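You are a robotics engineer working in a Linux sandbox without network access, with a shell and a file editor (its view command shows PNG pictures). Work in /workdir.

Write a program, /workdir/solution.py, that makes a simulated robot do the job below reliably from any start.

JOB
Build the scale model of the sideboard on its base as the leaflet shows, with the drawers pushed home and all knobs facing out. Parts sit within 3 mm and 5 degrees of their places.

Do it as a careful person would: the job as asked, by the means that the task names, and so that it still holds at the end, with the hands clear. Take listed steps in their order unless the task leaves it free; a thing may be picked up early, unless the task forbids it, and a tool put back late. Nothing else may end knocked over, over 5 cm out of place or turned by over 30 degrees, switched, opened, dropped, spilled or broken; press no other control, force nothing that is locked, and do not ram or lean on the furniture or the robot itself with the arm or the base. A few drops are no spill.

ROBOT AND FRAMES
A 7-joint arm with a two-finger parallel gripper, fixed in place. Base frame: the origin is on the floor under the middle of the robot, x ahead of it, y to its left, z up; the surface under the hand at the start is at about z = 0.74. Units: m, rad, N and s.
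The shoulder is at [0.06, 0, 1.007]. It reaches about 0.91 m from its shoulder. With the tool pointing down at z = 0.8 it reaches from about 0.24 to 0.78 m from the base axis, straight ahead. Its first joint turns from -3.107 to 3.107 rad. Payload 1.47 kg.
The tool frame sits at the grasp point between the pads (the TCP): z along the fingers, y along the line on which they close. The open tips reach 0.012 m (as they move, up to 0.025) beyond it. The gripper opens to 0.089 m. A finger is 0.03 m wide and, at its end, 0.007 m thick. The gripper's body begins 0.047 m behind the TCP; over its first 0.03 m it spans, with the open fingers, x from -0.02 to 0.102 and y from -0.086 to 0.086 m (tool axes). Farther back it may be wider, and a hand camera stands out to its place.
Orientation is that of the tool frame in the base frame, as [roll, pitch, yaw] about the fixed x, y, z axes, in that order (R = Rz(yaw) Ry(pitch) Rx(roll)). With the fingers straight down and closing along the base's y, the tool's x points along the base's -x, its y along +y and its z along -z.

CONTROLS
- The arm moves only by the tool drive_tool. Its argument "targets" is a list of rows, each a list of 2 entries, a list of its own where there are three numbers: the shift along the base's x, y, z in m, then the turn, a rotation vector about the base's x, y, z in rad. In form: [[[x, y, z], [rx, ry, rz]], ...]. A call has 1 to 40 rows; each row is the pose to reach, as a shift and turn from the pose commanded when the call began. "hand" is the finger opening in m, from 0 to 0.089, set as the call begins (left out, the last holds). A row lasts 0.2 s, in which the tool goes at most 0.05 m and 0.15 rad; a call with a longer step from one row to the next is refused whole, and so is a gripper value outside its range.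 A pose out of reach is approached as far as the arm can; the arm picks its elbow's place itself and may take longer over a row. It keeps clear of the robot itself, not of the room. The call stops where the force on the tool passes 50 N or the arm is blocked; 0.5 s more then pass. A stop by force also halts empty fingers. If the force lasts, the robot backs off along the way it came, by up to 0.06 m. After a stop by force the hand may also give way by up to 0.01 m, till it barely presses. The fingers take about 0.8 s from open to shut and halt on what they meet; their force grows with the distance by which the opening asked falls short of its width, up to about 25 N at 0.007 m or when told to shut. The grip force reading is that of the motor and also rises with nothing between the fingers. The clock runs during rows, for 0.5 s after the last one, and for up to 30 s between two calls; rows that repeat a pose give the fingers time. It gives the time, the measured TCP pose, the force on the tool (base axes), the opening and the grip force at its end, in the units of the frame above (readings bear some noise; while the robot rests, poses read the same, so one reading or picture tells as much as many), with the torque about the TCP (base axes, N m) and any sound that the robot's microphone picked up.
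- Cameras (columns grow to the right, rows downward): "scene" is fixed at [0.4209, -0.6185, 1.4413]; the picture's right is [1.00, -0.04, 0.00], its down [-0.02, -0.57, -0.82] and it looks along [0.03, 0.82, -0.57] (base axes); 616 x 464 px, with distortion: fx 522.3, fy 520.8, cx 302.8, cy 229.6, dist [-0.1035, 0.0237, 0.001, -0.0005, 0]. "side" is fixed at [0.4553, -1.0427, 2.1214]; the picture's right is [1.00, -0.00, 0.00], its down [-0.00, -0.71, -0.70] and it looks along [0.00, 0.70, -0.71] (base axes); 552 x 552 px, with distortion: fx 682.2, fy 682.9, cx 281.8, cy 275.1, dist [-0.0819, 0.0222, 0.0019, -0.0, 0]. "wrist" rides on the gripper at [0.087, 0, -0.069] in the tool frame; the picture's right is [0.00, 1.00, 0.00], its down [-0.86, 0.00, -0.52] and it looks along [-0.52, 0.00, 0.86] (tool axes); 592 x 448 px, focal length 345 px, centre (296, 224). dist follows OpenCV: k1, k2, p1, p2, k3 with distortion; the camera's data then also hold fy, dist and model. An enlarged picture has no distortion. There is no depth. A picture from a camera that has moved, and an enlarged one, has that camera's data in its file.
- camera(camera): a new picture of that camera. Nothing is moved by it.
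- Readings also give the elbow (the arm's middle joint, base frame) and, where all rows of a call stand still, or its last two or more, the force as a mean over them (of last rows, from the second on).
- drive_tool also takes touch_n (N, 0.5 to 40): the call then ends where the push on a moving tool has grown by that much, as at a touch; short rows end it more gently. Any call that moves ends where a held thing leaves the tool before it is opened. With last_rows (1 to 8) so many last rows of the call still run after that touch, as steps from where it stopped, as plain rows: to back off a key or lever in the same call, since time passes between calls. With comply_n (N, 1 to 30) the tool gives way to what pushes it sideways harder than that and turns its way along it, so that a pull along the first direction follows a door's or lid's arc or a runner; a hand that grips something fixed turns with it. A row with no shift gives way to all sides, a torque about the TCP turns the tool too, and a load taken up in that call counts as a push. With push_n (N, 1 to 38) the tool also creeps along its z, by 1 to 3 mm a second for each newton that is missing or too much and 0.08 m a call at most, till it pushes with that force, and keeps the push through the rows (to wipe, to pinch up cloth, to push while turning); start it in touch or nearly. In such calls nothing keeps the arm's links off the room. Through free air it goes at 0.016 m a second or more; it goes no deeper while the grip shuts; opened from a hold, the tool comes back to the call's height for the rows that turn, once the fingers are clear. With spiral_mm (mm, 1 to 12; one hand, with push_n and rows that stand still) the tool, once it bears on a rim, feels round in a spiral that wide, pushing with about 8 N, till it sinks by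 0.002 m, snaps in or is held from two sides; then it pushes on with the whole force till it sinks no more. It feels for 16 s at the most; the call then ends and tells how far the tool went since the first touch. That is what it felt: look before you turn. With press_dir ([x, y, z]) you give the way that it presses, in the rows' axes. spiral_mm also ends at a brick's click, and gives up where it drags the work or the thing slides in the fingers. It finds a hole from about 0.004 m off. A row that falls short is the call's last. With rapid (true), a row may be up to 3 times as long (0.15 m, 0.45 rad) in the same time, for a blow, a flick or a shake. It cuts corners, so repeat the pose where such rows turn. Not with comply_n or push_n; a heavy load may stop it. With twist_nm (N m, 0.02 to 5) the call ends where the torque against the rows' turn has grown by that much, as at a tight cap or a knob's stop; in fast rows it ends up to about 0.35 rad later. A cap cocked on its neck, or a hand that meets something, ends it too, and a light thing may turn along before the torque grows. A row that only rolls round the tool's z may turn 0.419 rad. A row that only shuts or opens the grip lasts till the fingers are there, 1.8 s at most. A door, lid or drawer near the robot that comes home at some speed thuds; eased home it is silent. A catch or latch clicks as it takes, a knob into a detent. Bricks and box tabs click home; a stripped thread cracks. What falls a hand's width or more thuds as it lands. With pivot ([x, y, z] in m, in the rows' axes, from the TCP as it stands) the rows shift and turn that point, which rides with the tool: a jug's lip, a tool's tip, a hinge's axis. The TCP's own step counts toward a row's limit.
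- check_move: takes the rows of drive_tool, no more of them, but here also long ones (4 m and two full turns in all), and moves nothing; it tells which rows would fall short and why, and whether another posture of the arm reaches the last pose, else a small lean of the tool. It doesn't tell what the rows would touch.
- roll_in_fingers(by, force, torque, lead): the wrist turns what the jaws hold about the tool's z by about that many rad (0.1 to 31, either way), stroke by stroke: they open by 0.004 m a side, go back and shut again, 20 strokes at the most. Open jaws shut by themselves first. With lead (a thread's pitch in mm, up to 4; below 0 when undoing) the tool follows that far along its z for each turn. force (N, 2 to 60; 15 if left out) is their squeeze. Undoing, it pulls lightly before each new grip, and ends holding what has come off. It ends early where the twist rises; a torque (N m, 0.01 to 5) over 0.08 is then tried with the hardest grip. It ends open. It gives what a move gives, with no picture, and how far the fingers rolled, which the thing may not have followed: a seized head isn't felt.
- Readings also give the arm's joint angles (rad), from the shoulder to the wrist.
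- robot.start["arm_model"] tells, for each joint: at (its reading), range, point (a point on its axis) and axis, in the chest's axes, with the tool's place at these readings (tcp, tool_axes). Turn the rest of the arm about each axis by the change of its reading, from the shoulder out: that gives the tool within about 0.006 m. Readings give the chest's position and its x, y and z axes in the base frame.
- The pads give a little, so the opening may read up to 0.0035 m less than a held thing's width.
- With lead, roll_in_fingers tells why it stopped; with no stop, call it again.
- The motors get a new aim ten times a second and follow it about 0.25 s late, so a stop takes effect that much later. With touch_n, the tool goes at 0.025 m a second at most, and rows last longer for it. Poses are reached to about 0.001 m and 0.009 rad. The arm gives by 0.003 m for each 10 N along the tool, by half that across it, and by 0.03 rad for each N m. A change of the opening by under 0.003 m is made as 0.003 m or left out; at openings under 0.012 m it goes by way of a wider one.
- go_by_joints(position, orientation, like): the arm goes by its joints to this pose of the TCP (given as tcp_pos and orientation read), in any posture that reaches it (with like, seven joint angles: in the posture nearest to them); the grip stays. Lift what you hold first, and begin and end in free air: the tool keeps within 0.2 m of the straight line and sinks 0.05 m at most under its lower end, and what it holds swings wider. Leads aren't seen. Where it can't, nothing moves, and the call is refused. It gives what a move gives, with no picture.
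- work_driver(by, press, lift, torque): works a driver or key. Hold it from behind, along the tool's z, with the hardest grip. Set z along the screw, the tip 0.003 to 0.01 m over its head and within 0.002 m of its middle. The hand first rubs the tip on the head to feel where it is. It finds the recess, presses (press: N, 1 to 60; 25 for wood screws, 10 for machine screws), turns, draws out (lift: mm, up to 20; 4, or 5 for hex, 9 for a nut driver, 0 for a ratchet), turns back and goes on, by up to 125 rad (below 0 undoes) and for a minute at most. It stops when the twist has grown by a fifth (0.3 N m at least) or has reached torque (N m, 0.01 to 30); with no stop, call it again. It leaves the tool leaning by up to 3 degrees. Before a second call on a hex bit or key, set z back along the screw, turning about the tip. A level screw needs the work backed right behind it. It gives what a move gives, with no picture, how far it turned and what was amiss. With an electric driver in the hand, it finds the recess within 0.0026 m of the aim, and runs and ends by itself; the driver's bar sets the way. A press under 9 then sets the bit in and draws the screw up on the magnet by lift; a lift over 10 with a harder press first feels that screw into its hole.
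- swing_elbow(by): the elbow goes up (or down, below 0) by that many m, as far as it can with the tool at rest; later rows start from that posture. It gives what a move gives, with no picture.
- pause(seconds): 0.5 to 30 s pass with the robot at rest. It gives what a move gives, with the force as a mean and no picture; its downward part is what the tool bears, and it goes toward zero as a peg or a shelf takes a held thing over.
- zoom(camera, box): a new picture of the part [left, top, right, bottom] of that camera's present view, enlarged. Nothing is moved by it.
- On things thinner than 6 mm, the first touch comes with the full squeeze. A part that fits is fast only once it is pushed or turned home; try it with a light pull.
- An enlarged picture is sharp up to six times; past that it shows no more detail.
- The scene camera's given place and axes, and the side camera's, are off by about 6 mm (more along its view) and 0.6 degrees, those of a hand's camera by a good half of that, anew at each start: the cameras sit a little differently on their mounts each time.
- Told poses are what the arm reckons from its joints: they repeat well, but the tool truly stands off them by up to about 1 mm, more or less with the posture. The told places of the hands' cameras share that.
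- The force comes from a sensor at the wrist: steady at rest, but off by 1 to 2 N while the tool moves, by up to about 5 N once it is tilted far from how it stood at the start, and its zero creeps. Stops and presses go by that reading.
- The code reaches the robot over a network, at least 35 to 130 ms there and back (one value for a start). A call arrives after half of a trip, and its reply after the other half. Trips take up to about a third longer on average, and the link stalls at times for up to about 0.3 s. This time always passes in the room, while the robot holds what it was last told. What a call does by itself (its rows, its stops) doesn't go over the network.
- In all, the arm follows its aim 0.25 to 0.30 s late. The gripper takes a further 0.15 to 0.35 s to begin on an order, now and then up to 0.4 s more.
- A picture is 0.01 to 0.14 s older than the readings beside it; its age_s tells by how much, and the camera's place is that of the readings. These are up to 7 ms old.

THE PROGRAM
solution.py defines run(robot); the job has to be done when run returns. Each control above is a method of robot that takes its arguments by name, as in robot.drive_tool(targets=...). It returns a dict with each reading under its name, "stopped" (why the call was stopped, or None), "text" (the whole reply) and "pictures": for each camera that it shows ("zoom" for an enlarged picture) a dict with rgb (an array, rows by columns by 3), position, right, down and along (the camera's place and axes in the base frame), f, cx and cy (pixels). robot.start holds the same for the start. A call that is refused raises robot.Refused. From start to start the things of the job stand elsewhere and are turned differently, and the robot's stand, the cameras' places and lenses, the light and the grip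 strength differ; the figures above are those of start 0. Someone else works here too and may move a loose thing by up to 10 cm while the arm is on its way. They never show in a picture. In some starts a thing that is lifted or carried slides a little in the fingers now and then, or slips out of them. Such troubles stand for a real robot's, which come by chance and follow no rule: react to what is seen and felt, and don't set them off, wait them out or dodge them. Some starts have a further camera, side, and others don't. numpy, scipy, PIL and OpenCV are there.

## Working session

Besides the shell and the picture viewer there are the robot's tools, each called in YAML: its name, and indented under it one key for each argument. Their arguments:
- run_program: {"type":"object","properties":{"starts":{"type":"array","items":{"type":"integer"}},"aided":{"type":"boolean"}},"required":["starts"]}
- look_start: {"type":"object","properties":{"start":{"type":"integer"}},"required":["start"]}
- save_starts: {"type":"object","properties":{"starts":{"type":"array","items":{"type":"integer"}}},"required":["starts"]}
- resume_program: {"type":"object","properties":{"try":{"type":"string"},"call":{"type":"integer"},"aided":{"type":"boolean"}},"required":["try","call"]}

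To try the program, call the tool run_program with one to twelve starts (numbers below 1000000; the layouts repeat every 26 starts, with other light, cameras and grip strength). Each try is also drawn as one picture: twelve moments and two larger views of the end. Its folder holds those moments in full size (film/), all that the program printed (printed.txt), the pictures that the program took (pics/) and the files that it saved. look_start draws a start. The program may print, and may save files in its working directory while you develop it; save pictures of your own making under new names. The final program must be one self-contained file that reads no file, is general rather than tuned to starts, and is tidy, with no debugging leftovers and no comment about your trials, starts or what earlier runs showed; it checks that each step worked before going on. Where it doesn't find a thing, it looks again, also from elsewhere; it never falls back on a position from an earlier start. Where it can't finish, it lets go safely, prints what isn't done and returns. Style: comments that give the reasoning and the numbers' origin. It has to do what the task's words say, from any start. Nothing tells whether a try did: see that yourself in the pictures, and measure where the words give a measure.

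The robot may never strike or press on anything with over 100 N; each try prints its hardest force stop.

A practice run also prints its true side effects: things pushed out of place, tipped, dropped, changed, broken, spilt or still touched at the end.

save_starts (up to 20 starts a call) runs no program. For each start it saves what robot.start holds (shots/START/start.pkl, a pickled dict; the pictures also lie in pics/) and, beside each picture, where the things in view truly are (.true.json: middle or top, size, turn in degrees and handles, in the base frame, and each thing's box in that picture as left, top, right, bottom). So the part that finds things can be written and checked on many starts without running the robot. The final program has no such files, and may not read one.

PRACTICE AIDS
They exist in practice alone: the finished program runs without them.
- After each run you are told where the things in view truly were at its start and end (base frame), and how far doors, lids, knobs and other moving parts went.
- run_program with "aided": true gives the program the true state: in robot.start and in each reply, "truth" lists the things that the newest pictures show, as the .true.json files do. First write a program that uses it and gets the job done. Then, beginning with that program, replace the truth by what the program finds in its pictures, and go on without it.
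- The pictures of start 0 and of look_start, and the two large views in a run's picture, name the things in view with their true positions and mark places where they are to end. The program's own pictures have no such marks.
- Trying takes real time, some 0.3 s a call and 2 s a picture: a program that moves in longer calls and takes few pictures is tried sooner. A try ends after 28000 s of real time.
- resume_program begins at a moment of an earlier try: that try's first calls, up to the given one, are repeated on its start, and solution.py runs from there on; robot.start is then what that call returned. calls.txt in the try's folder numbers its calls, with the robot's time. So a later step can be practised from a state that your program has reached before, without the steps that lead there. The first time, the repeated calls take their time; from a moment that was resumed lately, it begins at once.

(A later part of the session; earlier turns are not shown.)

```bash
cd /workdir && cat src/f_job.py
```

```text
# ---------------------------------------------------------------------------- planning

def way_out(tool):
    """The steepest way up that runs along the pads."""
    way = Z - tool[2, 1] * tool[:3, 1]
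    return way / np.linalg.norm(way)


def rolled(tool, side, degrees):
    """The wide open hand turned about the fingertip on one side, so that the other one goes down."""
    return turned(tool, apply(tool, (0, side * WIDEST / 2, tip_reach(WIDEST))), tool[:3, 0], -side * degrees)


class Move:
    """A part, the grasp on it, and the pose in which it is to be let go at a place."""

    def __init__(self, part, grasp, place, goal, cost, raising=None):
        self.part, self.grasp, self.place, self.goal, self.cost, self.raising = part, grasp, place, goal, cost, raising
        self.tool, self.opening, self.depth = grasp.tool, grasp.opening, grasp.depth
        if raising:
            self.tool, self.opening = inverse(part.frame) @ raising.start, raising.opening


class Raising:
    """How a lying board is taken by an edge that has room under it, with the tool steeper than the board by a swing.

    Shutting the fingers clamps it between the upper tip and the lower pad, whose tip is so far under the
    edge. As the tool goes on to the end, the board swings up about its opposite edge into the pose in frame.
    """

    def __init__(self, frame, grasp, swing, under):
        up, normal = frame[:3, :3] @ grasp.up, frame[:3, 1] * np.sign(frame[2, 1])
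        axis, edge = np.cross(up, normal), apply(frame, grasp.point) - 2 * normal
        gap = (under * np.sin(np.radians(swing)) + 4) / np.cos(np.radians(swing))
        level = shifted(frame @ grasp.tool, (grasp.depth - under) * up + gap / 2 * normal)
        self.start = turned(level, edge, axis, swing)
        self.frame = turned(frame, edge - grasp.lever * up, axis, swing)
        self.opening, self.end = gap + 7, self.frame @ grasp.tool


class Drag:
    """A part, the tool's pose on it as the fingertips bear on it, and the pose in which it is to come to rest.

    It may lag behind the fingers, and then rests at the pose in short.
    """

    opening, depth, raising = 0.0, 5.0, None

    def __init__(self, part, tool, end, short):
        self.part, self.tool, self.end, self.short = part, inverse(part.frame) @ tool, end, short


class Pull:
    """The tray, the grasp on its rail, and the shift that brings its shelves within reach."""

    def __init__(self, tray, grasp, shift):
        self.tray, self.grasp, self.shift = tray, grasp, shift


def toppled(part):
    """The part's pose once nothing props it up: on the bench, on the face that is lowest now."""
    # A door that lies on its knob stays as it is.
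    if part.solids().span(Z)[0] < TABLE + 1 and part.solids().span(Z)[1] < TABLE + 16 and part.kind is DOOR:
        return part.frame
    ups = np.r_[part.frame[:3, :3].T, -part.frame[:3, :3].T]
    up = ups[np.argmax(ups[:, 2] / np.tile(part.kind.size, 2))]
    turn = pose(turn=Rotation.align_vectors([Z], [up])[0].as_rotvec()) @ pose(turn=turn_of(part.frame))
    return pose(part.frame[:3, 3] * (1, 1, 0)) @ resting(part.kind.body, turn)


@contextlib.contextmanager
def supposing(frames):
    """Lets the planner see things at other poses for a while."""
    kept = {thing: thing.frame for thing in frames}
    try:
        for thing, frame in frames.items():
            thing.frame = frame
        yield
    finally:
        for thing, frame in kept.items():
            thing.frame = frame


class Planner:
    """Works out, without moving, how the hand can bring a part to its place."""

    def __init__(self, joints, bench):
        self.joints, self.bench, self.tried = joints, bench, []

    def doubt(self, tool):
        """A cost for coming back to where the hand has been for this part; three visits rule the spot out."""
        visits = sum(np.exp(-(distance(tool, other) / 30) ** 2 - (angle_between(tool, other) / 20) ** 2)
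                     for other in self.tried)
        return visits if visits < 2.2 else np.inf

    def crowding(self, tool, openings, obstacles, way=-Z, stroke=0.0):
        """0 if the hand is free to come here along the way and to leave upwards; it grows as room gets short."""
        # Leaning by more than about 65 degrees, the wrist would come down to the bench.
        if tool[2, 2] > -0.4 or min(map(self.joints.spare_reach, (tool, shifted(tool, -way * (stroke + 20))))) < 2:
            return np.inf
        body, least = sum((fingers(opening) for opening in openings), HAND_BODY), 5.0
        for shift in (0 * Z, 10 * way_out(tool), 25 * way_out(tool), -way * stroke / 2):
            least = body.at(shifted(tool, shift)).gap(obstacles, least)
            if least < 0.6:
                return np.inf
        return 0.3 * max(0.0, 3 - least) if self.joints.forearm(tool).gap(obstacles, 10.0) > 5 else np.inf

    def effort(self, tool, *surroundings):
        crowding = self.crowding(tool, *surroundings)
        return crowding if crowding == np.inf else crowding + self.joints.strain(tool)

    def effort_at(self, place, tool, grasp, obstacles):
        """The least effort of delivering to the place, and how far short of it the part is let go."""
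        for short in place.shorts:
            effort = self.effort(shifted(tool, -short * place.way), (grasp.width, grasp.release), obstacles,
                                 place.way, place.stroke - short)
            if effort < np.inf:
                break
        return effort, short

    def raising(self, part, grasp, obstacles):
        """The least effort of raising a board into the grasp, and the way to do it."""
        up, best = part.frame[:3, :3] @ grasp.up, (np.inf, None)
        # The edge may be up to 7 degrees below the opposite one, and 30 degrees off level.
        if (not grasp.lever or not -0.12 < up[2] < 0.95 or abs(np.cross(up, part.frame[:3, 1])[2]) > 0.5
                or apply(part.frame, grasp.point)[2] < TABLE + 9):
            return best
        # The clamp holds up to twice the pads' angle of friction, about 65 degrees. It draws the board in a little.
        for (cost, swing), share in itertools.product(((1.5, 20), (1.8, 35), (2.3, 48), (3.3, 58)), (0.75, 0.5)):
            way = Raising(part.frame, grasp, swing, share * grasp.depth)
            cost += 3 * (0.75 - share) + self.doubt(way.start)
            for tool, opening in ((way.start, way.opening), (way.end, grasp.width)):
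                if cost < best[0]:
                    cost += self.effort(tool, (opening,), obstacles)
            if cost < best[0] and part.kind.body.solids.at(way.frame).gap(obstacles) > -4:
                best = cost, way
        return best

    def direct(self, parts, places, limit=np.inf):
        """The easiest move of one of the parts to one of the places, or None."""
        best = None
        for part in parts if places else ():
            obstacles = self.bench.obstacles(part)
            for grasp in itertools.takewhile(lambda grasp: grasp.cost < limit, part.kind.grasps):
                tool = part.frame @ grasp.tool
                taking, raising = self.effort(tool, (grasp.width, grasp.opening), obstacles), None
                if taking == np.inf:
                    taking, raising = self.raising(part, grasp, obstacles)
                else:
                    taking += self.doubt(tool)
                for place, turn in itertools.product(places if taking < limit else (), part.kind.alike):
                    cost = grasp.cost + taking + place.cost
                    if cost < limit:
                        cost += self.effort_at(place, place.frame @ turn @ grasp.closed, grasp, obstacles)[0]
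                    if cost < limit:
                        best, limit = Move(part, grasp, place, place.frame @ turn, cost, raising), cost
        return best

    def cost_from(self, part, frame, places, limit):
        """What it would cost to move the part on to one of the places if it lay at this pose."""
        with supposing({part: frame}):
            move = self.direct([part], places, limit)
        return move.cost if move else np.inf

    def ledges(self, part):
        """Places on top of the racks at which a lying board's upper edge juts out by 22 mm."""
        places, racks = [], [holder for holder in self.bench.holders if holder.kind is not TRAY]
        faces = (0, 180) if part.kind is DOOR else (0,)
        for rack, turn in itertools.product(racks, (0, 90, 180, 270)):
            x, y, z = rack.shape.solids.at(spin(Z, turn)).corners().max((0, 1))
            for along, face in itertools.product((0, 50 - x, x - 50) if x > y else (0,), faces):
                frame = rack.frame @ spin(Z, turn) @ pose((along, y - 22.5, z + 2)) @ spin(Y, face) @ FACE_UP
                if part.shape.solids.at(frame).gap(self.bench.obstacles(part, rack)) > 5:
                    places.append(Place(part.kind, frame, -Z, 8, (0, 1.5, 3), rack, bare=True))
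        return places

    def spots(self, part):
        """Places where a part can be set down, in groups, the handiest first."""
        kind, groups = part.kind, []
        others = [other.frame for other in self.bench.parts if other is not part]
        for holder in self.bench.holders:
            spots = [holder.frame @ spot @ inverse(resting(holder.kind.kinds[0].shape)) for spot in holder.kind.spots]
            free = [spot for spot in spots if all(np.linalg.norm((spot - other)[:2, 3]) > 12 for other in others)]
            for rests in ([UPRIGHT] * (kind in holder.kind.kinds), holder.kind.sideways.get(kind, [])):
                groups.append([Place(kind, spot @ spin(Z, turn) @ resting(kind.shape, rest), -Z, 18, holder=holder)
                               for spot, turn, rest in itertools.product(free, (0, 180), rests)])
        # A plank only finds room along the bench.
        side = 0.8 * np.linalg.norm(kind.size) + 15
        patch, turns = ((390, 70), [0]) if kind is PLANK else ((side, side), range(0, 360, 45))
        bare = list(itertools.islice(self.bench.bare_spots(patch, part), 8))
        groups += [[Place(kind, spot @ spin(Z, turn) @ resting(kind.shape, rest), -Z, 8, (0, 5), bare=True)
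                    for spot, turn in itertools.product(bare, turns)] for rest in kind.rests]
        groups += [self.ledges(part)] if kind in BOARDS else []
        return sorted(filter(None, groups), key=lambda spots: spots[0].frame[2, 2] < 0.9)

    def stages(self, part, place):
        """Those of the spots from which the part can get on to the place, by way of the handier ones if need be."""
        goals = [place]
        for spots in self.spots(part):
            for spot in spots:
                spot.cost = 1 + self.cost_from(part, spot.frame, goals, 3.0 if spot.frame[2, 2] > 0.9 else 20.0)
            stages = [spot for spot in spots if spot.cost < np.inf]
            goals += stages
            yield stages

    def way_down(self, part, grasp, held, place):
        """The stage at which a part that is held so is best set down, and its pose there; or None."""
        obstacles = self.bench.obstacles(part)
        for stages in self.stages(part, place):
            options = [(stage, stage.frame @ turn) for stage in stages for turn in part.kind.alike]
            costs = [stage.cost + self.effort_at(stage, goal @ inverse(held), grasp, obstacles)[0]
                     for stage, goal in options]
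            if min(costs, default=np.inf) < np.inf:
                return options[np.argmin(costs)]
        return None

    def inward(self, frame):
        """The level direction from this pose towards the robot."""
        return spin(Z, heading(self.joints.shoulder - frame[:3, 3]))[:3, 0]

    def pull(self, parts, places):
        """The best pull of the tray after which one of the parts on it can go to one of the places, or None.

        Without places, it is the plainest pull that brings the parts nearer.
        """
        bench, tray, best, limit = self.bench, self.bench.holder_of(parts[0]), None, 20.0
        parts = [part for part in parts if part.solids().span(Z)[0] > TABLE + 2]
        if not (parts and tray and tray.kind is TRAY) or (tray.frame - tray.home)[:3, 3] @ self.inward(tray.home) > 20:
            return None
        load, places = bench.load_of(tray), [place for place in places if place.holder is not tray]
        # Nothing may end 50 mm from where it stood; 38 mm leaves room for a later knock.
        for length, turn in itertools.product((38, 25), (0, -30, 30)):
            shift = (tray.home - tray.frame)[:3, 3] + length * apply(spin(Z, turn), self.inward(tray.home))
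            change = pose(shift * (1, 1, 0))

            def effort(grasp):
                tool, openings = tray.frame @ grasp.tool, (grasp.opening,)
                return (grasp.cost + self.doubt(tool) + self.effort(tool, openings, bench.obstacles())
                        + self.effort(change @ tool, openings, bench.obstacles(*load)))

            grasp = min(RAIL_GRASPS, key=effort)
            if effort(grasp) < limit and solids_of(load).at(change).gap(solids_of(bench.things(*load))) > 5:
                pull, cost = Pull(tray, grasp, change[:3, 3]), effort(grasp)
                if not places:
                    return pull
                with supposing({thing: change @ thing.frame for thing in load}):
                    move = self.direct(parts, places, limit - cost)
                best, limit = (pull, cost + move.cost) if move else (best, limit)
        return best

    def drag_to(self, part, end, *over):
        """The straight drag, over these things, to this pose of rest; or None if something is in the way."""
        others, shift = solids_of(self.bench.things(part, *over)), (end - part.frame)[:3, 3] * (1, 1, 0)
        room, path = min(part.solids().gap(others) - 1.0, 4.0), line(part.frame, shifted(part.frame, shift), 10.0)
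        if (part.shape.solids.at(end).gap(others) <= 0 or self.bench.inside(end[:3, 3]) <= 25
                or any(part.shape.solids.at(at).gap(others, 5.0) <= room for at in path)):
            return None
        # Where the hand cannot get at its middle, it is pulled by a point 7 mm inside its leading edge.
        # Pressing there also tips it up onto what it leans on. A long drag may fall 10 mm short.
        way = shift / np.linalg.norm(shift)
        ahead = way @ end[:3, :3]
        leading = apply(part.frame, ahead / np.abs(2 * ahead / part.kind.size).max() - 7 * ahead)
        changes = [pose(share * shift) for share in (0.25, 0.5, 0.75, 1)]
        for point in [leading] if over else [part.frame[:3, 3], leading]:
            tool = self.press_on(part, point, -Z, changes)
            if tool is not None:
                return Drag(part, tool, end, end if over else shifted(end, -10 * way))
        return None

    def drags(self, part):
        """The drags that are open to the part: along the bench, or up onto a rail of the tray that it leans on."""
        holder, flat, drags = self.bench.holder_of(part), toppled(part), []
< truncated lines 273-567 >
...   arm.go(shifted(arm.aim, 25 * Z))
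        bench.follow_holder([bench.look_at(tray.frame[:3, 3], 300)], tray)

    def slide_in(self, way, length, slack, force, tries):
        """Feels along the way by a length, giving way to chamfers; gives whether less than the slack is left."""
        arm, unloaded = self.arm, self.arm.force
        goal = shifted(arm.aim, length * way)
        for _ in range(tries):
            left = arm.feel(goal, force)
            print(f"  left {left - slack:.1f} short {((arm.force - unloaded) @ self.bench.base.frame[:3, :3]).round(1)}")  # DEV
            if left < slack:
                return True
            # Pressed 2 mm further, about 5 N, a chamfer pushes towards the opening.
            stop = arm.aim
            arm.follow([shifted(stop, min(left, 2.0) * way)] * 2)
            push = arm.force - unloaded
            aside = push - (push @ way) * way
            print(f"  left {left - slack:.1f} push {(push @ self.bench.base.frame[:3, :3]).round(1)}")  # DEV
            if np.linalg.norm(aside) < 0.4 and -push @ way > 1.5:
                break
            nudge = 0.5 * aside / max(np.linalg.norm(aside), 0.7)
            goal = shifted(goal, nudge)
            arm.go(shifted(stop, nudge - way) if -push @ way > 1.0 else shifted(arm.aim, nudge))
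        return False

    def insert(self, place, short):
        """From 3 mm before the stroke, goes in till the part is so much short of home; gives whether it got there."""
        arm, length, unloaded = self.arm, 3 + place.stroke - short, self.arm.force
        if place.stroke > 40:
            # A part that lands on a corner turns in the fingers at about 3 N and drags the loose wall's top
            # aside; after 6 mm of that the shelf falls. So the first 3.5 mm are a gentle move of their own.
            if not self.slide_in(place.way, 6.5, 0.3, 2.5, 3) or (unloaded - arm.force) @ place.way > 1.3:
                return False
            length -= 6.5
        # The walls would tip if a drawer were pushed far beyond home.
        beyond = 0.0 if short else 2.0 if place.lift.any() else 3.5
        return self.slide_in(place.way, length + beyond, place.slack + beyond, 5.0, 4)

    def put(self, place, goal):
        """Brings the held part along the place's way, by touch, and lets it go."""
        arm, part, obstacles = self.arm, self.part, self.bench.obstacles(self.part)

        def before(shift, gap):
            return shifted(shift @ goal @ inverse(self.held), place.lift - (place.stroke + gap) * place.way)

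        def let_go_at():
            # The plan may have had no room to spare. 1.5 mm less does no harm, since the way in is felt.
            for around in (obstacles, obstacles.grown(-1.5)):
                effort, short = self.planner.effort_at(place, goal @ inverse(self.held), self.grasp, around)
                if effort < np.inf:
                    return short
            raise Trouble(f"the {part.kind.name} has slid too far in the fingers")

        let_go_at()
        arm.travel(before(np.eye(4), 25), obstacles, part.shape.solids.at(self.held))
        start, short = before(self.look_in_hand(place), 4), let_go_at()
        # The clearances are 0.4 mm a side, so tries 0.7 mm apart cannot pass over the opening.
        across = [0.7 * axis for axis in goal[:3, :3].T if abs(axis @ place.way) < 0.5]
        leading = goal[:3, :3].T @ place.way * part.kind.size / 2
        nearest_first = sorted(itertools.product(range(-3, 4), repeat=2), key=np.linalg.norm)
        for offset in np.dot([(0, 0), *nearest_first[:25]], across):
            for _ in range(3):
                if arm.go(start, rest=4):
                    raise Trouble(f"the {part.kind.name} touched something")
                start, short = before(self.look_in_hand(place), 4), let_go_at()
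                if distance(start, arm.at) < 2.0 and angle_between(start, arm.at) < 0.4:
                    break
            # Any turn brings a new error with it. So what is left of one stays, and the leading face is aimed.
            miss = apply(start @ self.held, leading) - apply(arm.at @ self.held, leading)
            start = shifted(arm.aim, (arm.at - arm.aim)[:3, 3] + miss) if angle_between(start, arm.at) < 0.7 else start
            arm.go(shifted(start, place.way + offset))
            if self.insert(place, short):
                self.release(goal if place.cost else shifted(goal, -short * place.way))
                return
        raise Trouble(f"the {part.kind.name} does not go in")

    def release(self, frame):
        arm = self.arm
        arm.grip(np.clip(arm.opening + 5, self.grasp.release, WIDEST))
        if self.grasp.width == WIDEST:
            # It stays wedged in the open fingers. Rolling the outer one down past the rack's rim gives 1 mm of play.
            tips, obstacles = fingers(WIDEST), self.bench.obstacles(self.part)
            side = max((-1, 1), key=lambda side: tips.at(shifted(rolled(arm.aim, side, 11), 4 * Z)).gap(obstacles))
            arm.follow([rolled(arm.aim, side, angle) for angle in (*range(12), 11)], touch_n=10.0)
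        self.part.frame, self.part = frame, None
        arm.go(shifted(arm.aim, (self.grasp.depth + 6) * way_out(arm.aim)), 15.0)

    def carry_out(self, step, place):
        """Does a step on the way to the place."""
        part = step.part
        tool, planner = part.frame @ step.tool, self.planner
        # The way of raising is worked out anew, for the pose that has just been measured.
        raising = step.raising and planner.raising(part, step.grasp, self.bench.obstacles(part))[1]
        if isinstance(step, Drag):
            self.drag(part, tool, step.end)
            return
        if step.raising:
            if not raising:
                return
            self.raise_board(part, raising)
        self.pick(part, step.grasp, place)
        self.put(step.place, step.goal)

    def push_home(self, part, place):
        """Pushes the part where it stands proudest, with shut fingertips; gives whether it felt home."""
        arm, kind = self.arm, part.kind
        # A drawer is pushed by its knob, with the step in the finger's back below it.
        # The others are pushed on top: in the middle, or at an end that is up.
        points = [(0, -46, -10.5)] if kind is DRAWER else [kind.size * (x, 0, 0.5) for x in (0, -0.35, 0.35)]
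        proud = place.proud(part.frame, points)
        point = points[proud.argmax() if np.ptp(proud) > 2 else 0]
        back = -(proud.max() + 6) * place.way
        with supposing({part: place.frame}):
            home = self.planner.press_on(part, apply(place.frame, point), place.way, [pose(back / 2), pose(back)])
        if home is None:
            raise Trouble(f"the fingers cannot get at the {kind.name}")
        arm.travel(shifted(home, back), self.bench.obstacles(), opening=0.0)
        unloaded = arm.force
        left = arm.feel(shifted(home, 2 * place.way), 4.0) - 2
        touched = left > -2 or (unloaded - arm.force) @ place.way > 1.5
        print(f"  pushed {left:.1f} {touched}")  # DEV
        for aside in (1.5, -1.5, 3, -3) if kind is DRAWER else ():
            if 1.5 < left < 8:
                # Its body has 2 mm of play, so its front can catch on a wall's edge. The tips take it aside.
                goal = shifted(home, aside * place.frame[:3, 0])
                arm.go(shifted(arm.aim, 1.2 * place.way))
                arm.go(shifted(goal, (1.2 - left) * place.way), 0.7)
                left = arm.feel(shifted(goal, 2 * place.way), 4.0) - 2
                print(f"  aside {aside} {left:.1f}")  # DEV
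        if left > 1.5 and kind is PLANK:
            # It rests on the tenons. Turns 1 mm apart cannot pass over their 1.2 mm chamfers.
            spiral = [spin(Z, 360 * radius)[:3, 0] * radius for radius in np.linspace(0.5, 3.5, 36)]
            arm.rub([shifted(arm.aim, shift) for shift in spiral], 5.0)
            left = (home - arm.at)[:3, 3] @ place.way
            print(f"  rubbed {left:.1f}")  # DEV
        arm.go(shifted(home, back), 15.0)
        return touched and left < 1.5

    def seat(self, part, place):
        """Sees that a part at its place is home, and pushes it if it is not."""
        def proud():
            return place.proud(part.frame, part.shape.points).max()

        for _ in range(3):
            felt_home = proud() > 1.0 and self.push_home(part, place)
            self.look_at_seat(part, place)
            # The pictures tell the depth to about 1.5 mm; a touch is surer.
            if proud() < (4.0 if felt_home else 2.2):
                part.frame, part.seated = place.frame, True
                return
        raise Trouble(f"the {part.kind.name} does not go home")

    def set_down(self, place=None):
        """Gets the held part out of the hand; gives whether it now stands at a known spot.

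        Given the place that it is bound for, a spot is chosen from which it can get there.
        """
        arm, part = self.arm, self.part
        inside = place and place.contains(arm.at @ self.held)
        stuck = inside and arm.feel(shifted(arm.aim, -place.way * place.stroke), 8.0) > 5
        if not stuck:
            # From another spot the next try is not the same as the one that failed.
            stage = place and self.holding() and self.planner.way_down(part, self.grasp, self.held, place)
            for spot, goal in filter(None, (stage, (self.origin, self.origin.frame))):
                with contextlib.suppress(Trouble):
                    if self.holding():
                        self.put(spot, goal)
                        return True
            # It goes in nowhere, so it is lowered onto whatever is at the spot that it came from.
            # If it is not held as it was, it may hang lower by as much as the grasp was deep.
            hanging = pose(self.grasp.depth * Z * (not self.holding())) @ self.held
            with contextlib.suppress(Trouble):
                if self.loaded():
                    arm.travel(shifted(self.origin.frame @ self.grasp.tool, 50 * Z), self.bench.obstacles(part),
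                               part.shape.solids.at(self.held) + part.shape.solids.at(hanging))
            if self.loaded():
                arm.feel(shifted(arm.aim, (TABLE - 3 - part.shape.solids.at(arm.aim @ self.held).span(Z)[0]) * Z))
        if self.loaded():
            self.release(arm.at @ self.held)
        return False

    def recover(self, part, place):
        """Frees the hand and finds out where the part is now."""
        arm = self.arm
        if self.loaded() and self.set_down(place):
            return
        spot = (arm.at @ self.held if self.part else part.frame)[:3, 3]
        self.part = None
        arm.go(arm.joints.within_reach(shifted(arm.aim, 40 * way_out(arm.aim))), 15.0)
        self.bench.find_again(part, spot)
        if not self.bench.review():
            raise Trouble("a part that was seated has gone")

    def choose(self, place):
        """The next step towards filling the place. Strayed parts come first: they may lean on their fellows."""
        body = place.kind.body.solids
        way_in = body.at(place.frame) + body.at(shifted(place.frame, -place.stroke * place.way))
        in_the_way = [part for part in self.bench.parts if not part.seated and part.solids().gap(way_in) < -2]
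        parts = [part for part in self.bench.at_hand(place.kind) if in_the_way in ([], [part])]
        for group in [[part] for part in parts if part.strayed] + [[part for part in parts if not part.strayed]]:
            step = group and self.planner.next_step(group, place)
            if step:
                return step
        return None

    def fill(self, place):
        """Brings a part home to the place, and begins anew from wherever a mishap leaves it."""
        part = max(self.bench.at_hand(place.kind), key=lambda part: place.holds(part.frame))
        tried_seating, troubles = False, []
        stuck = f"no {place.kind.name} can be taken so that it goes in its place"
        for _ in range(20):
            try:
                inside = place.holds(part.frame)
                tried_seating = inside and not tried_seating
                if tried_seating:
                    self.seat(part, place)
                    self.planner.tried.clear()
                    return
                step = self.planner.next_step([part], place) if inside else self.choose(place)
                if not step:
                    raise Trouble(stuck)
                if isinstance(step, Pull):
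                    self.pull(step.tray, step.grasp, step.shift)
                    continue
                part = step.part
                self.planner.tried.append(part.frame @ step.tool)
                if self.come_over(step):
                    self.carry_out(step, place)
            except Trouble as trouble:
                print(f"Trying again: {trouble}.")
                troubles.append(str(trouble))
                self.recover(part, place)
                if troubles.count(stuck) > 1 or troubles.count(troubles[-1]) > 4:
                    raise
        raise Trouble(f"the {place.kind.name} could not be brought home")

    def unfilled(self, steps):
        """The places of these steps that have no part yet."""
        places = [place.at(self.bench.base.frame) for step in steps for place in step]
        seated = [part for part in self.bench.parts if part.seated]
        return [place for place in places if not any(place.holds(part.frame) for part in seated)]

    def build(self):
        """Does the steps in their order, and reviews the model after each."""
        for count in range(1, len(STEPS) + 1):
            # The order within a step is free, and taking the other parts may free one that has fallen among them.
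            for _ in range(3):
                for place in self.unfilled(STEPS[:count]):
                    try:
                        self.fill(place)
                    except Trouble as trouble:
                        print(f"Leaving this place for now: {trouble}.")
                self.bench.review()
                if not self.unfilled(STEPS[:count]):
                    break
            else:
                raise Trouble(f"step {count + 1} of the leaflet cannot be finished")


def run(robot):
    arm = Arm(robot)
    bench = Bench(arm)
    builder = Builder(arm, bench)
    try:
        arm.unfold()
        bench.survey()
        builder.build()
    except (Trouble, robot.Refused) as trouble:
        missing = [place.kind.name for place in builder.unfilled(STEPS)] if bench.base else ["all parts"]
        print(f"Stopped: {trouble}. Not in place: {', '.join(missing)}.")
        with contextlib.suppress(Trouble, robot.Refused):
            if builder.loaded():
                builder.set_down()
    else:
        print("The sideboard is built.")
    with contextlib.suppress(Trouble, robot.Refused):
        arm.rise(TABLE + 300)
```

```bash
cd /workdir && sed -n 268,420p src/f_job.py
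```

```text
        return None

    def drags(self, part):
        """The drags that are open to the part: along the bench, or up onto a rail of the tray that it leans on."""
        holder, flat, drags = self.bench.holder_of(part), toppled(part), []
        ways = [self.inward(part.frame)] + [(guide.frame @ spin(Z, angle))[:3, 0] for angle in range(0, 360, 45)
                                            for guide in filter(None, (self.bench.base, holder))]
        if holder and holder.kind is TRAY:
            # On its way across, it would tip in between the rails and take the tray along.
            outward = holder.frame[:3, 1] * np.sign(apply(inverse(holder.frame), part.frame[:3, 3])[1])
            ways = [way for way in ways if way @ outward > -0.05]
            face, top = part.frame[:3, 2] * np.sign(part.frame[2, 2]), part.solids().span(Z)[1]
            for spot in (holder.frame @ TRAY.spots)[:, :3, 3]:
                shift = (spot - part.frame[:3, 3]) * (1, 1, 0)
                if 3 < np.linalg.norm(shift) < 70 and face @ shift < 1 and top > spot[2] + 2:
                    drags.append(self.drag_to(part, shifted(flat, spot - flat[:3, 3]), holder))
        drags += [self.drag_to(part, shifted(flat, length * way))
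                  for length, way in itertools.product((30, 45, 65, 90, 120, 160), ways)]
        return filter(None, drags)

    def drag(self, parts, places):
        """The best drag of one of the parts to where it can go straight to one of the places, or None.

        Failing that, it is the best one after which a second drag, towards the robot, gets it there.
        """
        drags, best, limit = [drag for part in parts for drag in self.drags(part)], None, 20.0
        for further in (0, 65, 120):
            for drag in drags:
                part, last, cost = drag.part, drag, distance(drag.end, drag.part.frame) / 25
                if further and cost < limit:
                    with supposing({part: drag.short}):
                        last = self.drag_to(part, shifted(toppled(part), further * self.inward(part.frame)))
                if last and cost < limit:
                    cost += self.cost_from(part, last.short, places, limit - cost)
                    best, limit = (drag, cost) if cost < limit else (best, limit)
            if best:
                break
        return best

    def press_on(self, part, point, way, changes):
        """The easiest pose in which the shut fingertips, coming along the way towards the point, meet
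        the part, and from which the hand is free to make the changes of pose; or None."""
        obstacles, best, limit = self.bench.obstacles(part).grown(1.5), None, np.inf
        leans, turns = (0, -15, 15, -30, 30, -45, 45), (0, 90, 180, 270, 45, 135, 225, 315)
        for lean, turn, axis in itertools.product(leans, turns, (X, Y)):
            cost = abs(lean) / 20 + (axis is Y) + turn % 90 / 45
            if cost >= limit:
                continue
            tool = spin(Z, heading(part.frame[:3, 0]) + turn) @ spin(X, 180) @ spin(axis, lean)
            corners = fingers(0.0).at(tool).corners().reshape(-1, 3)
            tip = corners[corners[:, 2] < corners[:, 2].min() + 0.5].mean(0)
            tool = touching(shifted(tool, point - tip), way, part.solids())
            cost += self.doubt(tool)
            for change in [np.eye(4), *changes]:
                if cost < limit:
                    cost += self.effort(change @ tool, (0.0,), obstacles)
            if cost < limit:
                best, limit = tool, cost
        return best

    def next_step(self, parts, place):
        """A move to the place, or else a move, a pull or a drag that leads towards one; None if there is none.

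        The hand turns a part by a quarter turn at most, so one that has fallen over may take several moves.
        """
        goals, step = [place], self.direct(parts, [place])
        for stages in self.stages(parts[0], place) if step is None else ():
            goals += stages
            step = self.direct(parts, stages)
            if step:
                break
        return step or self.pull(parts, goals) or self.drag(parts, goals) or self.pull(parts, [])


# ---------------------------------------------------------------------------- the job

class Builder:
    """Picks parts up and puts them in their places."""

    def __init__(self, arm, bench):
        self.arm, self.bench, self.planner = arm, bench, Planner(arm.joints, bench)
        # The part in the hand, the grasp on it, its pose in the tool frame and where it came from.
        self.part = self.grasp = self.held = self.origin = None

    def loaded(self):
        """Whether something keeps the fingers from closing as far as they were told to."""
        return self.part is not None and self.arm.opening > self.grasp.squeeze + 1.5

    def holding(self):
        """Whether the fingers have the part where they were meant to have it."""
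        return self.loaded() and abs(self.arm.opening - self.grasp.width) < 2.0

    # ------------------------------------------------------------------------ seeing

    def look_round(self, part, place, frame):
        """Views of the part, at about this pose, and its place; also the hand's error against the place.

        The arm's own idea of its pose is off by up to 1 mm, differently in each posture, and the
        fixed cameras' by as much. So each view is first shifted to agree with the things round
        the place. The fixed cameras matter: the hand's camera sees a pinched board edge on.
        """
        points = (part.shape.solids.at(frame) + part.shape.solids.at(place.frame)).corners()
        guides = [place.holder] if place.holder else [self.bench.base] + [
            wall for wall in self.bench.parts if wall.seated and wall.kind in (END, DIVIDER)]
        guide = Shape.joined([(thing.shape, inverse(place.frame) @ thing.frame) for thing in guides])
        blockers = self.bench.obstacles(part, *guides) + part.shape.solids.at(frame)
        views, errors = [self.arm.look(points)] + self.bench.watch(points), []
        for view in views:
            fit = refine([view], guide, place.frame, leeway(1, 1, 0.3, 0.03, 0.03, 0.15), blockers)
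            if place.holder and fit.score < 0.8:
                # A holder is loose, and gives way by some mm when a board is raised against it.
                moved = locate([view], guide, place.frame, leeway(10, 10, 0, 0, 0, 4),
                               leeway(2, 2, 0.3, 0.03, 0.03, 1), blockers)
                fit = moved if moved.score > fit.score + 0.1 else fit
            errors.append(place.frame @ inverse(fit.frame) if fit.score > 0.6 else np.eye(4))
            view.told = errors[-1] @ view.told
        views[0].robot = views[0].robot.at(errors[0])
        return views, errors[0]

    def other_way(self, views, part, fit):
        """The turn by which a part that has fallen is another way round than in the fit, and the better fit; or Nones.

        What tells its ways round apart may have been hidden while it lay. Chance gives a wrong way
        up to 10 more evidence, so a lead of 12 is asked for.
        """
        best, lead = (None, None), max(fit.evidence, 20) + 12
        for turn in part.kind.mistakes() if part.strayed else ():
            other = refine(views, part.shape, fit.frame @ turn, leeway(3, 3, 3, 2, 2, 2), self.bench.obstacles(part),
                           reaches=(5, 2, 1, 0.6))
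            if other.evidence > lead and angle_between(part.kind.nearest(turn, UPRIGHT), UPRIGHT) > 1:
                best, lead = (turn, other), other.evidence
        return best

    def look_in_hand(self, place):
        """Measures how the part sits between the pads; gives the shift of the place, as the arm reckons."""
        part = self.part
        if not self.holding():
            raise Trouble(f"the {part.kind.name} has slipped in the fingers")
        views, error = self.look_round(part, place, self.arm.at @ self.held)
        tool, others = error @ self.arm.at, self.bench.obstacles(part)
        pivot = tool @ pose((tip_reach(self.grasp.width) - self.grasp.depth / 2) * Z)
        spread = leeway(1.0, 0.7, 1.0, 0.7, 1.0, 0.7)
        fit = refine(views, part.shape, tool @ self.held, spread, others, pivot)
        # Flat between the pads, it can only slide along them and turn about their normal.
        # Pinched at a slant, it may also skew.
        flat = inverse(self.grasp.flat)
        searches = [(self.held, leeway(10, 0, 10, 0, 15, 0), 1.0), (self.held, leeway(6, 0, 6, 12, 8, 8), 2.0),
                    (flat, leeway(10, 0, 10, 0, 15, 0), 1.0), (flat, leeway(26, 0, 26, 0, 60, 0), 2.0)]
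        for held, spans, step in searches:
            if spans is searches[0][1] or fit.score < 0.7:
                slid = locate(views, part.shape, tool @ held, spans, step * spread, others, pivot, step)
                # A wide search finds a few edges by chance, at a pose in which the others are hidden.
                fit = slid if slid.score > fit.score + 0.03 * step ** 2 and (step == 1.0 or slid.evidence > 12) else fit
```

```bash
cd /workdir && sed -n 420,570p src/f_job.py; ls runs | tail -5; ls runs/065* | head -30
```

```text
                fit = slid if slid.score > fit.score + 0.03 * step ** 2 and (step == 1.0 or slid.evidence > 12) else fit
        turn, other = self.other_way(views, part, fit)
        if other:
            self.held, self.origin.frame = inverse(tool) @ other.frame, self.origin.frame @ turn
            raise Trouble(f"the {part.kind.name} is another way round than it seemed")
        if fit.score < 0.55:
            raise Trouble(f"the {part.kind.name} does not sit in the hand as it should")
        self.held = inverse(tool) @ fit.frame
        return inverse(error)

    def come_over(self, step):
        """Goes over the step's part and measures it from there; gives whether it lies as was planned for."""
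        arm, part, before = self.arm, step.part, step.part.frame
        tool = before @ step.tool
        hover = arm.joints.within_reach(shifted(tool, (step.depth + 35) * way_out(tool)))
        stations = [hover]
        if part.kind is PLANK and abs(before[2, 0]) < 0.5:
            # Its ends are out of sight from the middle.
            stations.insert(0, arm.joints.within_reach(shifted(hover, 150 * hover[:3, 0] * (1, 1, 0) + 70 * Z)))
        views = []
        for station in stations:
            arm.travel(station, self.bench.obstacles(), opening=step.opening)
            views.append(arm.look(part.solids().corners()))
        # One view tells height and tilt less well than they are known, so at first these are held.
        fit = Fit(before)
        for span, turn, slack, grid in ((6, 4, 1, 1.0), (6, 4, 3, 1.0), (20, 15, 2, 2.0)):
            if fit.score < 0.8:
                spread = leeway(2, 2, 0.4 * slack, 0.5 * slack, 0.5 * slack, 1.5)
                found = locate(views, part.shape, before, leeway(span, span, 0, 0, 0, turn), spread,
                               self.bench.obstacles(part), step=grid)
                fit = found if found.score > fit.score + 0.05 else fit
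        if fit.score < 0.7:
            raise Trouble(f"the {part.kind.name} is not where it was")
        part.frame = levelled(part.kind, fit.frame)
        return distance(part.frame, before) < 4 and angle_between(part.frame, before) < 3

    def look_at_seat(self, part, place):
        """Measures a part that has been let go at its place; if the hand hides it, also from the front."""
        arm, views, along = self.arm, [], np.abs(place.way @ place.frame[:3, :3])
        arm.go(arm.joints.within_reach(shifted(arm.aim, 30 * Z)), hand=max(arm.opening, 50.0) / 1000)
        for rolls in (None, (135, -135), (-135, 135)):
            if rolls:
                self.bench.move_to_view(place.frame[:3, 3], 260, rolls=(*rolls, 90, -90, 0), slants=(31, 15))
            views += self.look_round(part, place, place.frame)[0]
            fit = locate(views, part.shape, place.frame, leeway(*(2 + 11 * along), 0, 1.2, 0),
                         leeway(*(1 + along), 1, 1, 1), self.bench.obstacles(part), place.frame)
            print(f"  seated: {apply(inverse(place.frame), fit.frame[:3, 3]).round(1)} {angle_between(fit.frame, place.frame):.1f} {fit.score:.2f}/{fit.shown:.0f} proud {place.proud(fit.frame, part.shape.points).max():.1f}")  # DEV
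            if fit.score > 0.7 and fit.shown > 45 and not part.strayed:
                break
        other = self.other_way(views, part, fit)[1]
        if other:
            part.frame = other.frame
            raise Trouble(f"the {part.kind.name} is the wrong way round")
        if fit.score < 0.6 or not place.holds(fit.frame):
            raise Trouble(f"the {part.kind.name} is not in its place")
        part.frame = fit.frame

    # ------------------------------------------------------------------------ handling

    def raise_board(self, part, raising):
        """Clamps the edge of a lying board and swings it up."""
        arm, start = self.arm, raising.start
        arm.grip(raising.opening)
        if arm.go(shifted(start, 20 * way_out(start))) or arm.feel(start) > 1.5:
            raise Trouble(f"the fingers met something on their way to the {part.kind.name}")
        arm.grip(0.0)
        if arm.go(raising.end, 5.0):
            raise Trouble(f"the {part.kind.name} cannot be raised")
        part.frame = raising.frame

    def straddle(self, tool):
        """Brings the fingers, from above, round a board that is as wide as they open; gives the pose they reach.

        One finger goes down beside its edge first and pushes it along by 2 mm. That puts the other
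        edge just where the second finger comes down, which its chamfer then lets pass.
        """
        arm, side, down = self.arm, tool[:3, 1], tool[:3, 2]
        ahead = shifted(rolled(tool, 1, -5), 3 * side)
        arm.go(shifted(ahead, -10 * down))
        tool = shifted(tool, (1.6 - arm.feel(shifted(ahead, 2 * down), 3.0)) * down - 2 * side)
        righting = [rolled(tool, 1, angle) for angle in (-5, -4, -3, -2, -1, 0, 0)]
        arm.follow(line(arm.aim, righting[0], 1.5) + righting)
        return tool

    def pick(self, part, grasp, place):
        """Takes the part and lifts it free; from inside the place, it is drawn out the way it went in."""
        arm = self.arm
        tool = part.frame @ grasp.tool
        there = distance(arm.aim, tool) < 1
        stopped = not there and arm.go(shifted(tool, (grasp.depth + 5) * way_out(tool)))
        if grasp.width == WIDEST and not stopped:
            tool, there = self.straddle(tool), True
        floor = fingers(grasp.width + 5).at(shifted(tool, -2.5 * Z)).gap(self.bench.obstacles()) < 0
        if floor and grasp.depth < 6 and not stopped:
            # The tips ride over a thin edge's chamfer unless they are pressed down beside it.
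            arm.grip(min(grasp.width + 5, WIDEST))
            arm.feel(shifted(tool, -4 * Z), 3.0)
            arm.rub([arm.aim] * 3, 11.0)
        elif stopped or not there and arm.feel(tool) > 1.0:
            raise Trouble(f"the fingers met something on their way to the {part.kind.name}")
        arm.grip(grasp.squeeze)
        self.part, self.grasp, self.held, start = part, grasp, inverse(grasp.closed), arm.aim
        if not self.holding():
            self.release(part.frame)
            raise Trouble(f"the fingers did not close on the {part.kind.name}")
        if place.contains(part.frame):
            stuck = arm.feel(shifted(tool, -(place.stroke + 5) * place.way), 8.0)
        else:
            holder = self.bench.holder_of(part)
            self.origin = Place(part.kind, part.frame, -Z, 18, holder=holder, bare=not holder)
            stuck = arm.go(shifted(tool, 20 * Z), 10.0)
        arm.aim = arm.at
        if stuck or not self.holding():
            # It may have slid till the pads met a thinner spot; then it is lowered before they open.
            if self.loaded() and not stuck:
                arm.feel(start)
            self.release(arm.at @ self.held if stuck else part.frame)
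            raise Trouble(f"the {part.kind.name} did not come along")

    def drag(self, part, tool, end):
        """Slides the part along under the fingertips, whose rubber grips better than what it lies on."""
        arm = self.arm
        arm.go(shifted(tool, 6 * Z))
        # An edge that stands up gives way before it bears.
        arm.feel(shifted(tool, -12 * Z), 4.0)
        arm.rub(line(arm.aim, shifted(arm.aim, (end - part.frame)[:3, 3] * (1, 1, 0)), 5.0), 6.0)
        part.frame = end
        arm.go(shifted(arm.aim, 25 * Z))

    def pull(self, tray, grasp, shift):
        """Slides the tray by its rail, if it still stands as was planned for, and measures it afterwards."""
        arm, bench, planned = self.arm, self.bench, tray.frame
        bench.follow_holder([bench.look_at(planned[:3, 3], 300)], tray)
        if distance(tray.frame, planned) > 4:
            return
        tool = tray.frame @ grasp.tool
        self.planner.tried.append(tool)
        arm.travel(arm.joints.within_reach(shifted(tool, 45 * Z)), bench.obstacles(), opening=grasp.opening)
        if arm.go(shifted(tool, (grasp.depth + 5) * Z)) or arm.feel(tool) > 1.0:
            raise Trouble("the fingers met something on their way to the tray")
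        arm.grip(grasp.squeeze)
        if abs(arm.opening - grasp.width) < 2.0:
            # It slides at about 2 N; 10 N means that it has run into something.
            arm.feel(shifted(tool, shift), 10.0)
            for thing in bench.load_of(tray):
                thing.frame = shifted(thing.frame, (arm.aim - tool)[:3, 3])
        arm.grip(grasp.opening)
        arm.go(shifted(arm.aim, 25 * Z))
        bench.follow_holder([bench.look_at(tray.frame[:3, 3], 300)], tray)

    def slide_in(self, way, length, slack, force, tries):
065_start3014
065_start3016
065_start3018
065_start3020
065_start3022
runs/065_start3000:
calls.txt
film
film.png
pics
printed.txt
solution.py

runs/065_start3002:
calls.txt
film
film.png
pics
printed.txt
solution.py

runs/065_start3004:
calls.txt
film
film.png
pics
printed.txt
solution.py

runs/065_start3006:
calls.txt
film
film.png
pics
printed.txt
```

```bash
cd /workdir && cat runs/065_start3016/printed.txt | head -60; ls runs/065_start3016/pics | tail -20; cat dev/hook.py; cat dev/t_plan2.py | head -60
```

```text
Trying again: the part slipped out of the fingers.
Trying again: no wide backboard can be taken so that it goes in its place.
Trying again: no wide backboard can be taken so that it goes in its place.
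Leaving this place for now: no wide backboard can be taken so that it goes in its place.
Trying again: the part slipped out of the fingers.
Trying again: no wide backboard can be taken so that it goes in its place.
Trying again: no wide backboard can be taken so that it goes in its place.
Leaving this place for now: no wide backboard can be taken so that it goes in its place.
Trying again: no wide backboard can be taken so that it goes in its place.
Trying again: no wide backboard can be taken so that it goes in its place.
Leaving this place for now: no wide backboard can be taken so that it goes in its place.
Stopped: step 5 of the leaflet cannot be finished. Not in place: wide backboard, drawer, drawer, drawer, door, door, top plank, top plank.
633_wrist.json
633_wrist.png
637_wrist.json
637_wrist.png
638_zoom.json
638_zoom.png
639_zoom.json
639_zoom.png
640_zoom.json
640_zoom.png
642_zoom.json
642_zoom.png
644_wrist.json
644_wrist.png
645_zoom.json
645_zoom.png
646_zoom.json
646_zoom.png
648_wrist.json
648_wrist.png
# ---- dev hook
import pickle as _pickle, sys as _sys, traceback as _tb, time as _time
_LOG=open('log.txt','w'); _N=[0]; _REC=[]; _DEPTH=[0]; _T=[0.0]
_print=print
def print(*a):
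    _print(*a,file=_LOG); _LOG.flush()
    if str(a[0]).startswith(('Stopped','The sideboard')): _print(str(a[0])[:90])
def _ps(F):
    return '(%.1f %.1f %.1f | %.1f %.1f %.1f)'%(*F[:3,3],*np.degrees(turn_of(F)))
def _name(shape):
    for k,v in globals().items():
        if v is shape or getattr(v,'shape',None) is shape or getattr(v,'full',None) is shape: return k
    return 'guide'
def _wrap(fn):
    def inner(views,shape,start,*a,**k):
        _DEPTH[0]+=1
        try: fit=fn(views,shape,start,*a,**k)
        finally: _DEPTH[0]-=1
        caller=_sys._getframe(1).f_code.co_name
        if _DEPTH[0]==0 and caller not in ('detect','fit_from','<genexpr>'):
            print('    #%d %s %s %s pics %s score %.2f shown %d d=%s'%(len(_REC),caller,fn.__name__,_name(shape),[v.number for v in views][-3:],fit.score,fit.shown,_ps(inverse(start)@fit.frame)))
            _REC.append(dict(caller=caller,fn=fn.__name__,views=[v.number for v in views],shape=_name(shape),start=start,args=[_plain(x) for x in a],kw={n:_plain(x) for n,x in k.items()},frame=fit.frame,tolds=[v.told for v in views],guide=_plain(shape) if _name(shape)=='guide' and len(shape.points)<4000 else None))
        return fit
    return inner
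def _plain(x):
    if isinstance(x,Solids): return ('Solids',x.axes,x.centres,x.halves)
    if isinstance(x,Shape): return ('Shape',_plain(x.solids),*[getattr(x,n).astype(np.float32) for n in ('points','tangents','normals','chamfers','weights')])
    return x
refine=_wrap(refine); locate=_wrap(locate)
_VIEWS=[]; _vinit=View.__init__
_LENSES=[]
def _init(self,picture,lens,robot=Solids()):
    _vinit(self,picture,lens,robot); self.number=len(_VIEWS)
    if lens not in _LENSES: _LENSES.append(lens)
    _VIEWS.append(dict(png=cv2.imencode('.jpg',picture['rgb'],[1,97,cv2.IMWRITE_JPEG_SAMPLING_FACTOR,cv2.IMWRITE_JPEG_SAMPLING_FACTOR_444])[1],told=self.told,f=self.focal,c=self.centre,robot=_plain(robot),lens=_LENSES.index(lens),call=_R[0].n))
View.__init__=_init
_CALLS=[]
class _Robot:
    def __init__(s,r): s.r=r; s.start=r.start; s.Refused=r.Refused; s.n=0
    def __getattr__(s,name):
        f=getattr(s.r,name)
        def call(**k):
            rep=f(**k); s.n+=1; _T[0]=rep.get('time_s',_T[0])
            _CALLS.append((s.n,name,k,{a:b for a,b in rep.items() if a not in ('pictures','truth')}))
            if rep.get('stopped'): print('      call %d t=%.0f %s stopped: %s F=%s w=%.1f'%(s.n,_T[0],name,rep['stopped'][:150],rep.get('contact_force'),1000*rep.get('gripper_width',0)))
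            extra=[l for l in rep.get('text','').split('\n') if any(w in l.lower() for w in ('sound','heard','short','thud','click'))]
            if extra and not rep.get('stopped'): print('      call %d t=%.0f text: %s'%(s.n,_T[0],' | '.join(extra)[:200]))
            return rep
        return call
def _trace(cls,name,show):
    f=getattr(cls,name)
    def inner(self,*a,**k):
        print('%s call %d t=%.0f cpu=%.0f: %s'%(name,_R[0].n,_T[0],_time.process_time(),show(self,*a)))
        return f(self,*a,**k)
    setattr(cls,name,inner)
_R=[None]
_trace(Builder,'pick',lambda s,p,g,pl:'%s at %s tilt %.0f cost %.2f w %.0f d %.0f tool %s'%(p.kind.name,_ps(p.frame),np.degrees(np.arccos(np.clip(p.frame[2,2],-1,1))),g.cost,g.width,g.depth,np.round(s.arm.joints.polar(p.frame@g.tool))))
_trace(Builder,'put',lambda s,p,g:'%s w=%.1f q=%s'%(_ps(inverse(s.bench.base.frame)@g),s.arm.opening,s.arm.angles.round(1)))
_trace(Builder,'fill',lambda s,p:'===== %s lens %s'%(p.kind.name,_ps(s.arm.camera.lens.offset)))
_trace(Builder,'drag',lambda s,p,t,e:'%s by %s turn %.0f tool %s'%(p.kind.name,(e-p.frame)[:3,3].round(),angle_between(e,p.frame),np.round(s.arm.joints.polar(t))))
_trace(Builder,'raise_board',lambda s,p,r:'tilt %.0f z %.0f swing %.0f open %.0f lean %.0f tool %s'%(np.degrees(np.arccos(min(1,abs(p.frame[2,1])))),p.frame[2,3],angle_between(r.frame,p.frame),r.opening,np.degrees(np.arccos(-r.start[2,2])),np.round(s.arm.joints.polar(r.start))))
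_trace(Builder,'push_home',lambda s,p,pl:'%s'%(p.kind.name))
_trace(Builder,'set_down',lambda s,*p:'')
_trace(Arm,'unfold',lambda s:'q=%s'%s.angles.round(1))
_trace(Bench,'find_again',lambda s,p,spot:'%s at %s spot %s'%(p.kind.name,_ps(p.frame),np.round(spot)))
_STATES=[]
def _state(b):
    return dict(base=b.base.frame,fixtures=[(_name(t.shape),t.frame) for t in b.fixtures+b.holders],green=b.green,top=b.top,
        parts=[(_name(p.shape),p.frame,p.seated) for p in b.parts])
_fill=Builder.fill
def _fill2(self,place):
    _STATES.append(_state(self.bench))
    _fill(self,place)
Builder.fill=_fill2
_DROPS=[]; _search_near=Bench.search_near
def _search_near2(self,views,part,middle,*a):
    _DROPS.append(dict(part=self.parts.index(part),last=pose(middle),h=0,k=0,views=[v.number for v in views],state=_state(self),truth=None))
    _pickle.dump(_DROPS,open('drops.pkl','wb'))
    ok=_search_near(self,views,part,middle,*a)
    _DROPS[-1]['found']=part.frame if ok else None; _pickle.dump(_DROPS,open('drops.pkl','wb'))
    print('  search_near pics',[v.number for v in views],ok,_ps(part.frame),'cpu=%.0f'%_time.process_time())
    return ok
Bench.search_near=_search_near2
_recover=Builder.recover
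def _recover2(self,part,place):
    if 0: _print(('trouble t=%.0f %s'%(_T[0],_sys.exc_info()[1]))[:120])
    _R[0].camera(camera='scene')
    _recover(self,part,place)
Builder.recover=_recover2
_run=run
def run(robot):
    _R[0]=_Robot(robot)
    try: _run(_R[0])
    except Exception:
        t=_tb.format_exc(); print(t); _print(t[-400:])
    finally:
        _pickle.dump(dict(views=_VIEWS,rec=_REC,states=_STATES,lenses=[l.offset for l in _LENSES],calls=_CALLS,start={k:v for k,v in robot.start.items() if k!="pictures"}),open('rec.pkl','wb'))
        _print('end t=%.0f cpu=%.0f'%(_T[0],_time.process_time()))
from dev.state import *
from dev.dropview import drops
import multiprocessing as mp
def chain(b,part):
    pl=Planner(b.arm.joints,b); out=[]
    place=next(q for q in (p.at(b.base.frame) for st in STEPS for p in st if p.kind is part.kind) if not any(o.seated and distance(o.frame,q.frame)<3 for o in b.parts))
    for it in range(8):
        t=time.process_time(); s=pl.next_step([part],place); dt=time.process_time()-t
        if s is None: out.append(f'NONE {dt:.0f}s'); break
        if isinstance(s,Drag): out.append(f'drag {distance(s.end,part.frame):.0f}/{angle_between(s.end,part.frame):.0f} {dt:.0f}s'); part.frame=s.end; part.frame=toppled(part); continue
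        lean=lambda f:np.degrees(np.arccos(min(1,-(f@s.grasp.tool)[2,2])))
        txt='SCOOP%.0f '%angle_between(s.raising.frame,part.frame) if s.raising else ''
        txt+=f'w{s.grasp.width:.0f} d{s.grasp.depth:.0f} c{s.grasp.cost:.1f} {lean(s.raising.frame if s.raising else part.frame):.0f}>{lean(s.goal):.0f} {dt:.0f}s'
        if s.place is place: out.append('place '+txt); break
        out.append(('stage ' if abs(s.goal[2,2])>0.9 else 'ledge ' if s.place.holder and s.place.slack>9 else 'turned ' if s.place.holder else 'lying ')+txt); part.frame=s.goal
    return ' | '.join(out)
def setup(job):
    (run,k),res=job
    R=pickle.load(open(f'runs/{run}/rec.pkl','rb')); D=drops(run); d=D[k]; b=bench_from(d['state'],R); part=b.parts[d['part']]
    if res is not None:
        first=bench_from(D[0]['state'],R)
        for p,q in zip(b.parts,first.parts): p.frame=q.frame
        part.frame=res[2]
        for place in [p for st in STEPS for p in st]:
            if place.kind is part.kind: break
            p=next(p for p in b.parts if p.kind is place.kind and not p.seated); p.frame,p.seated=place.at(b.base.frame).frame,True
    return b,part
def one(job):
    (run,k),res=job; b,part=setup(job)
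    return f"{run[-2:]}.{k} {part.kind.name} tilt {np.degrees(np.arccos(abs(part.frame[2,2]))):.0f}: "+chain(b,part)
def jobs(): return pickle.load(open('dev/found.pkl','rb'))+[(('017_start10',3),None)]
if __name__=='__main__':
    with mp.Pool(2) as p:
        for o in p.imap(one,jobs(),1):
            if 'c0.0' not in o or '|' in o: print(o)
```

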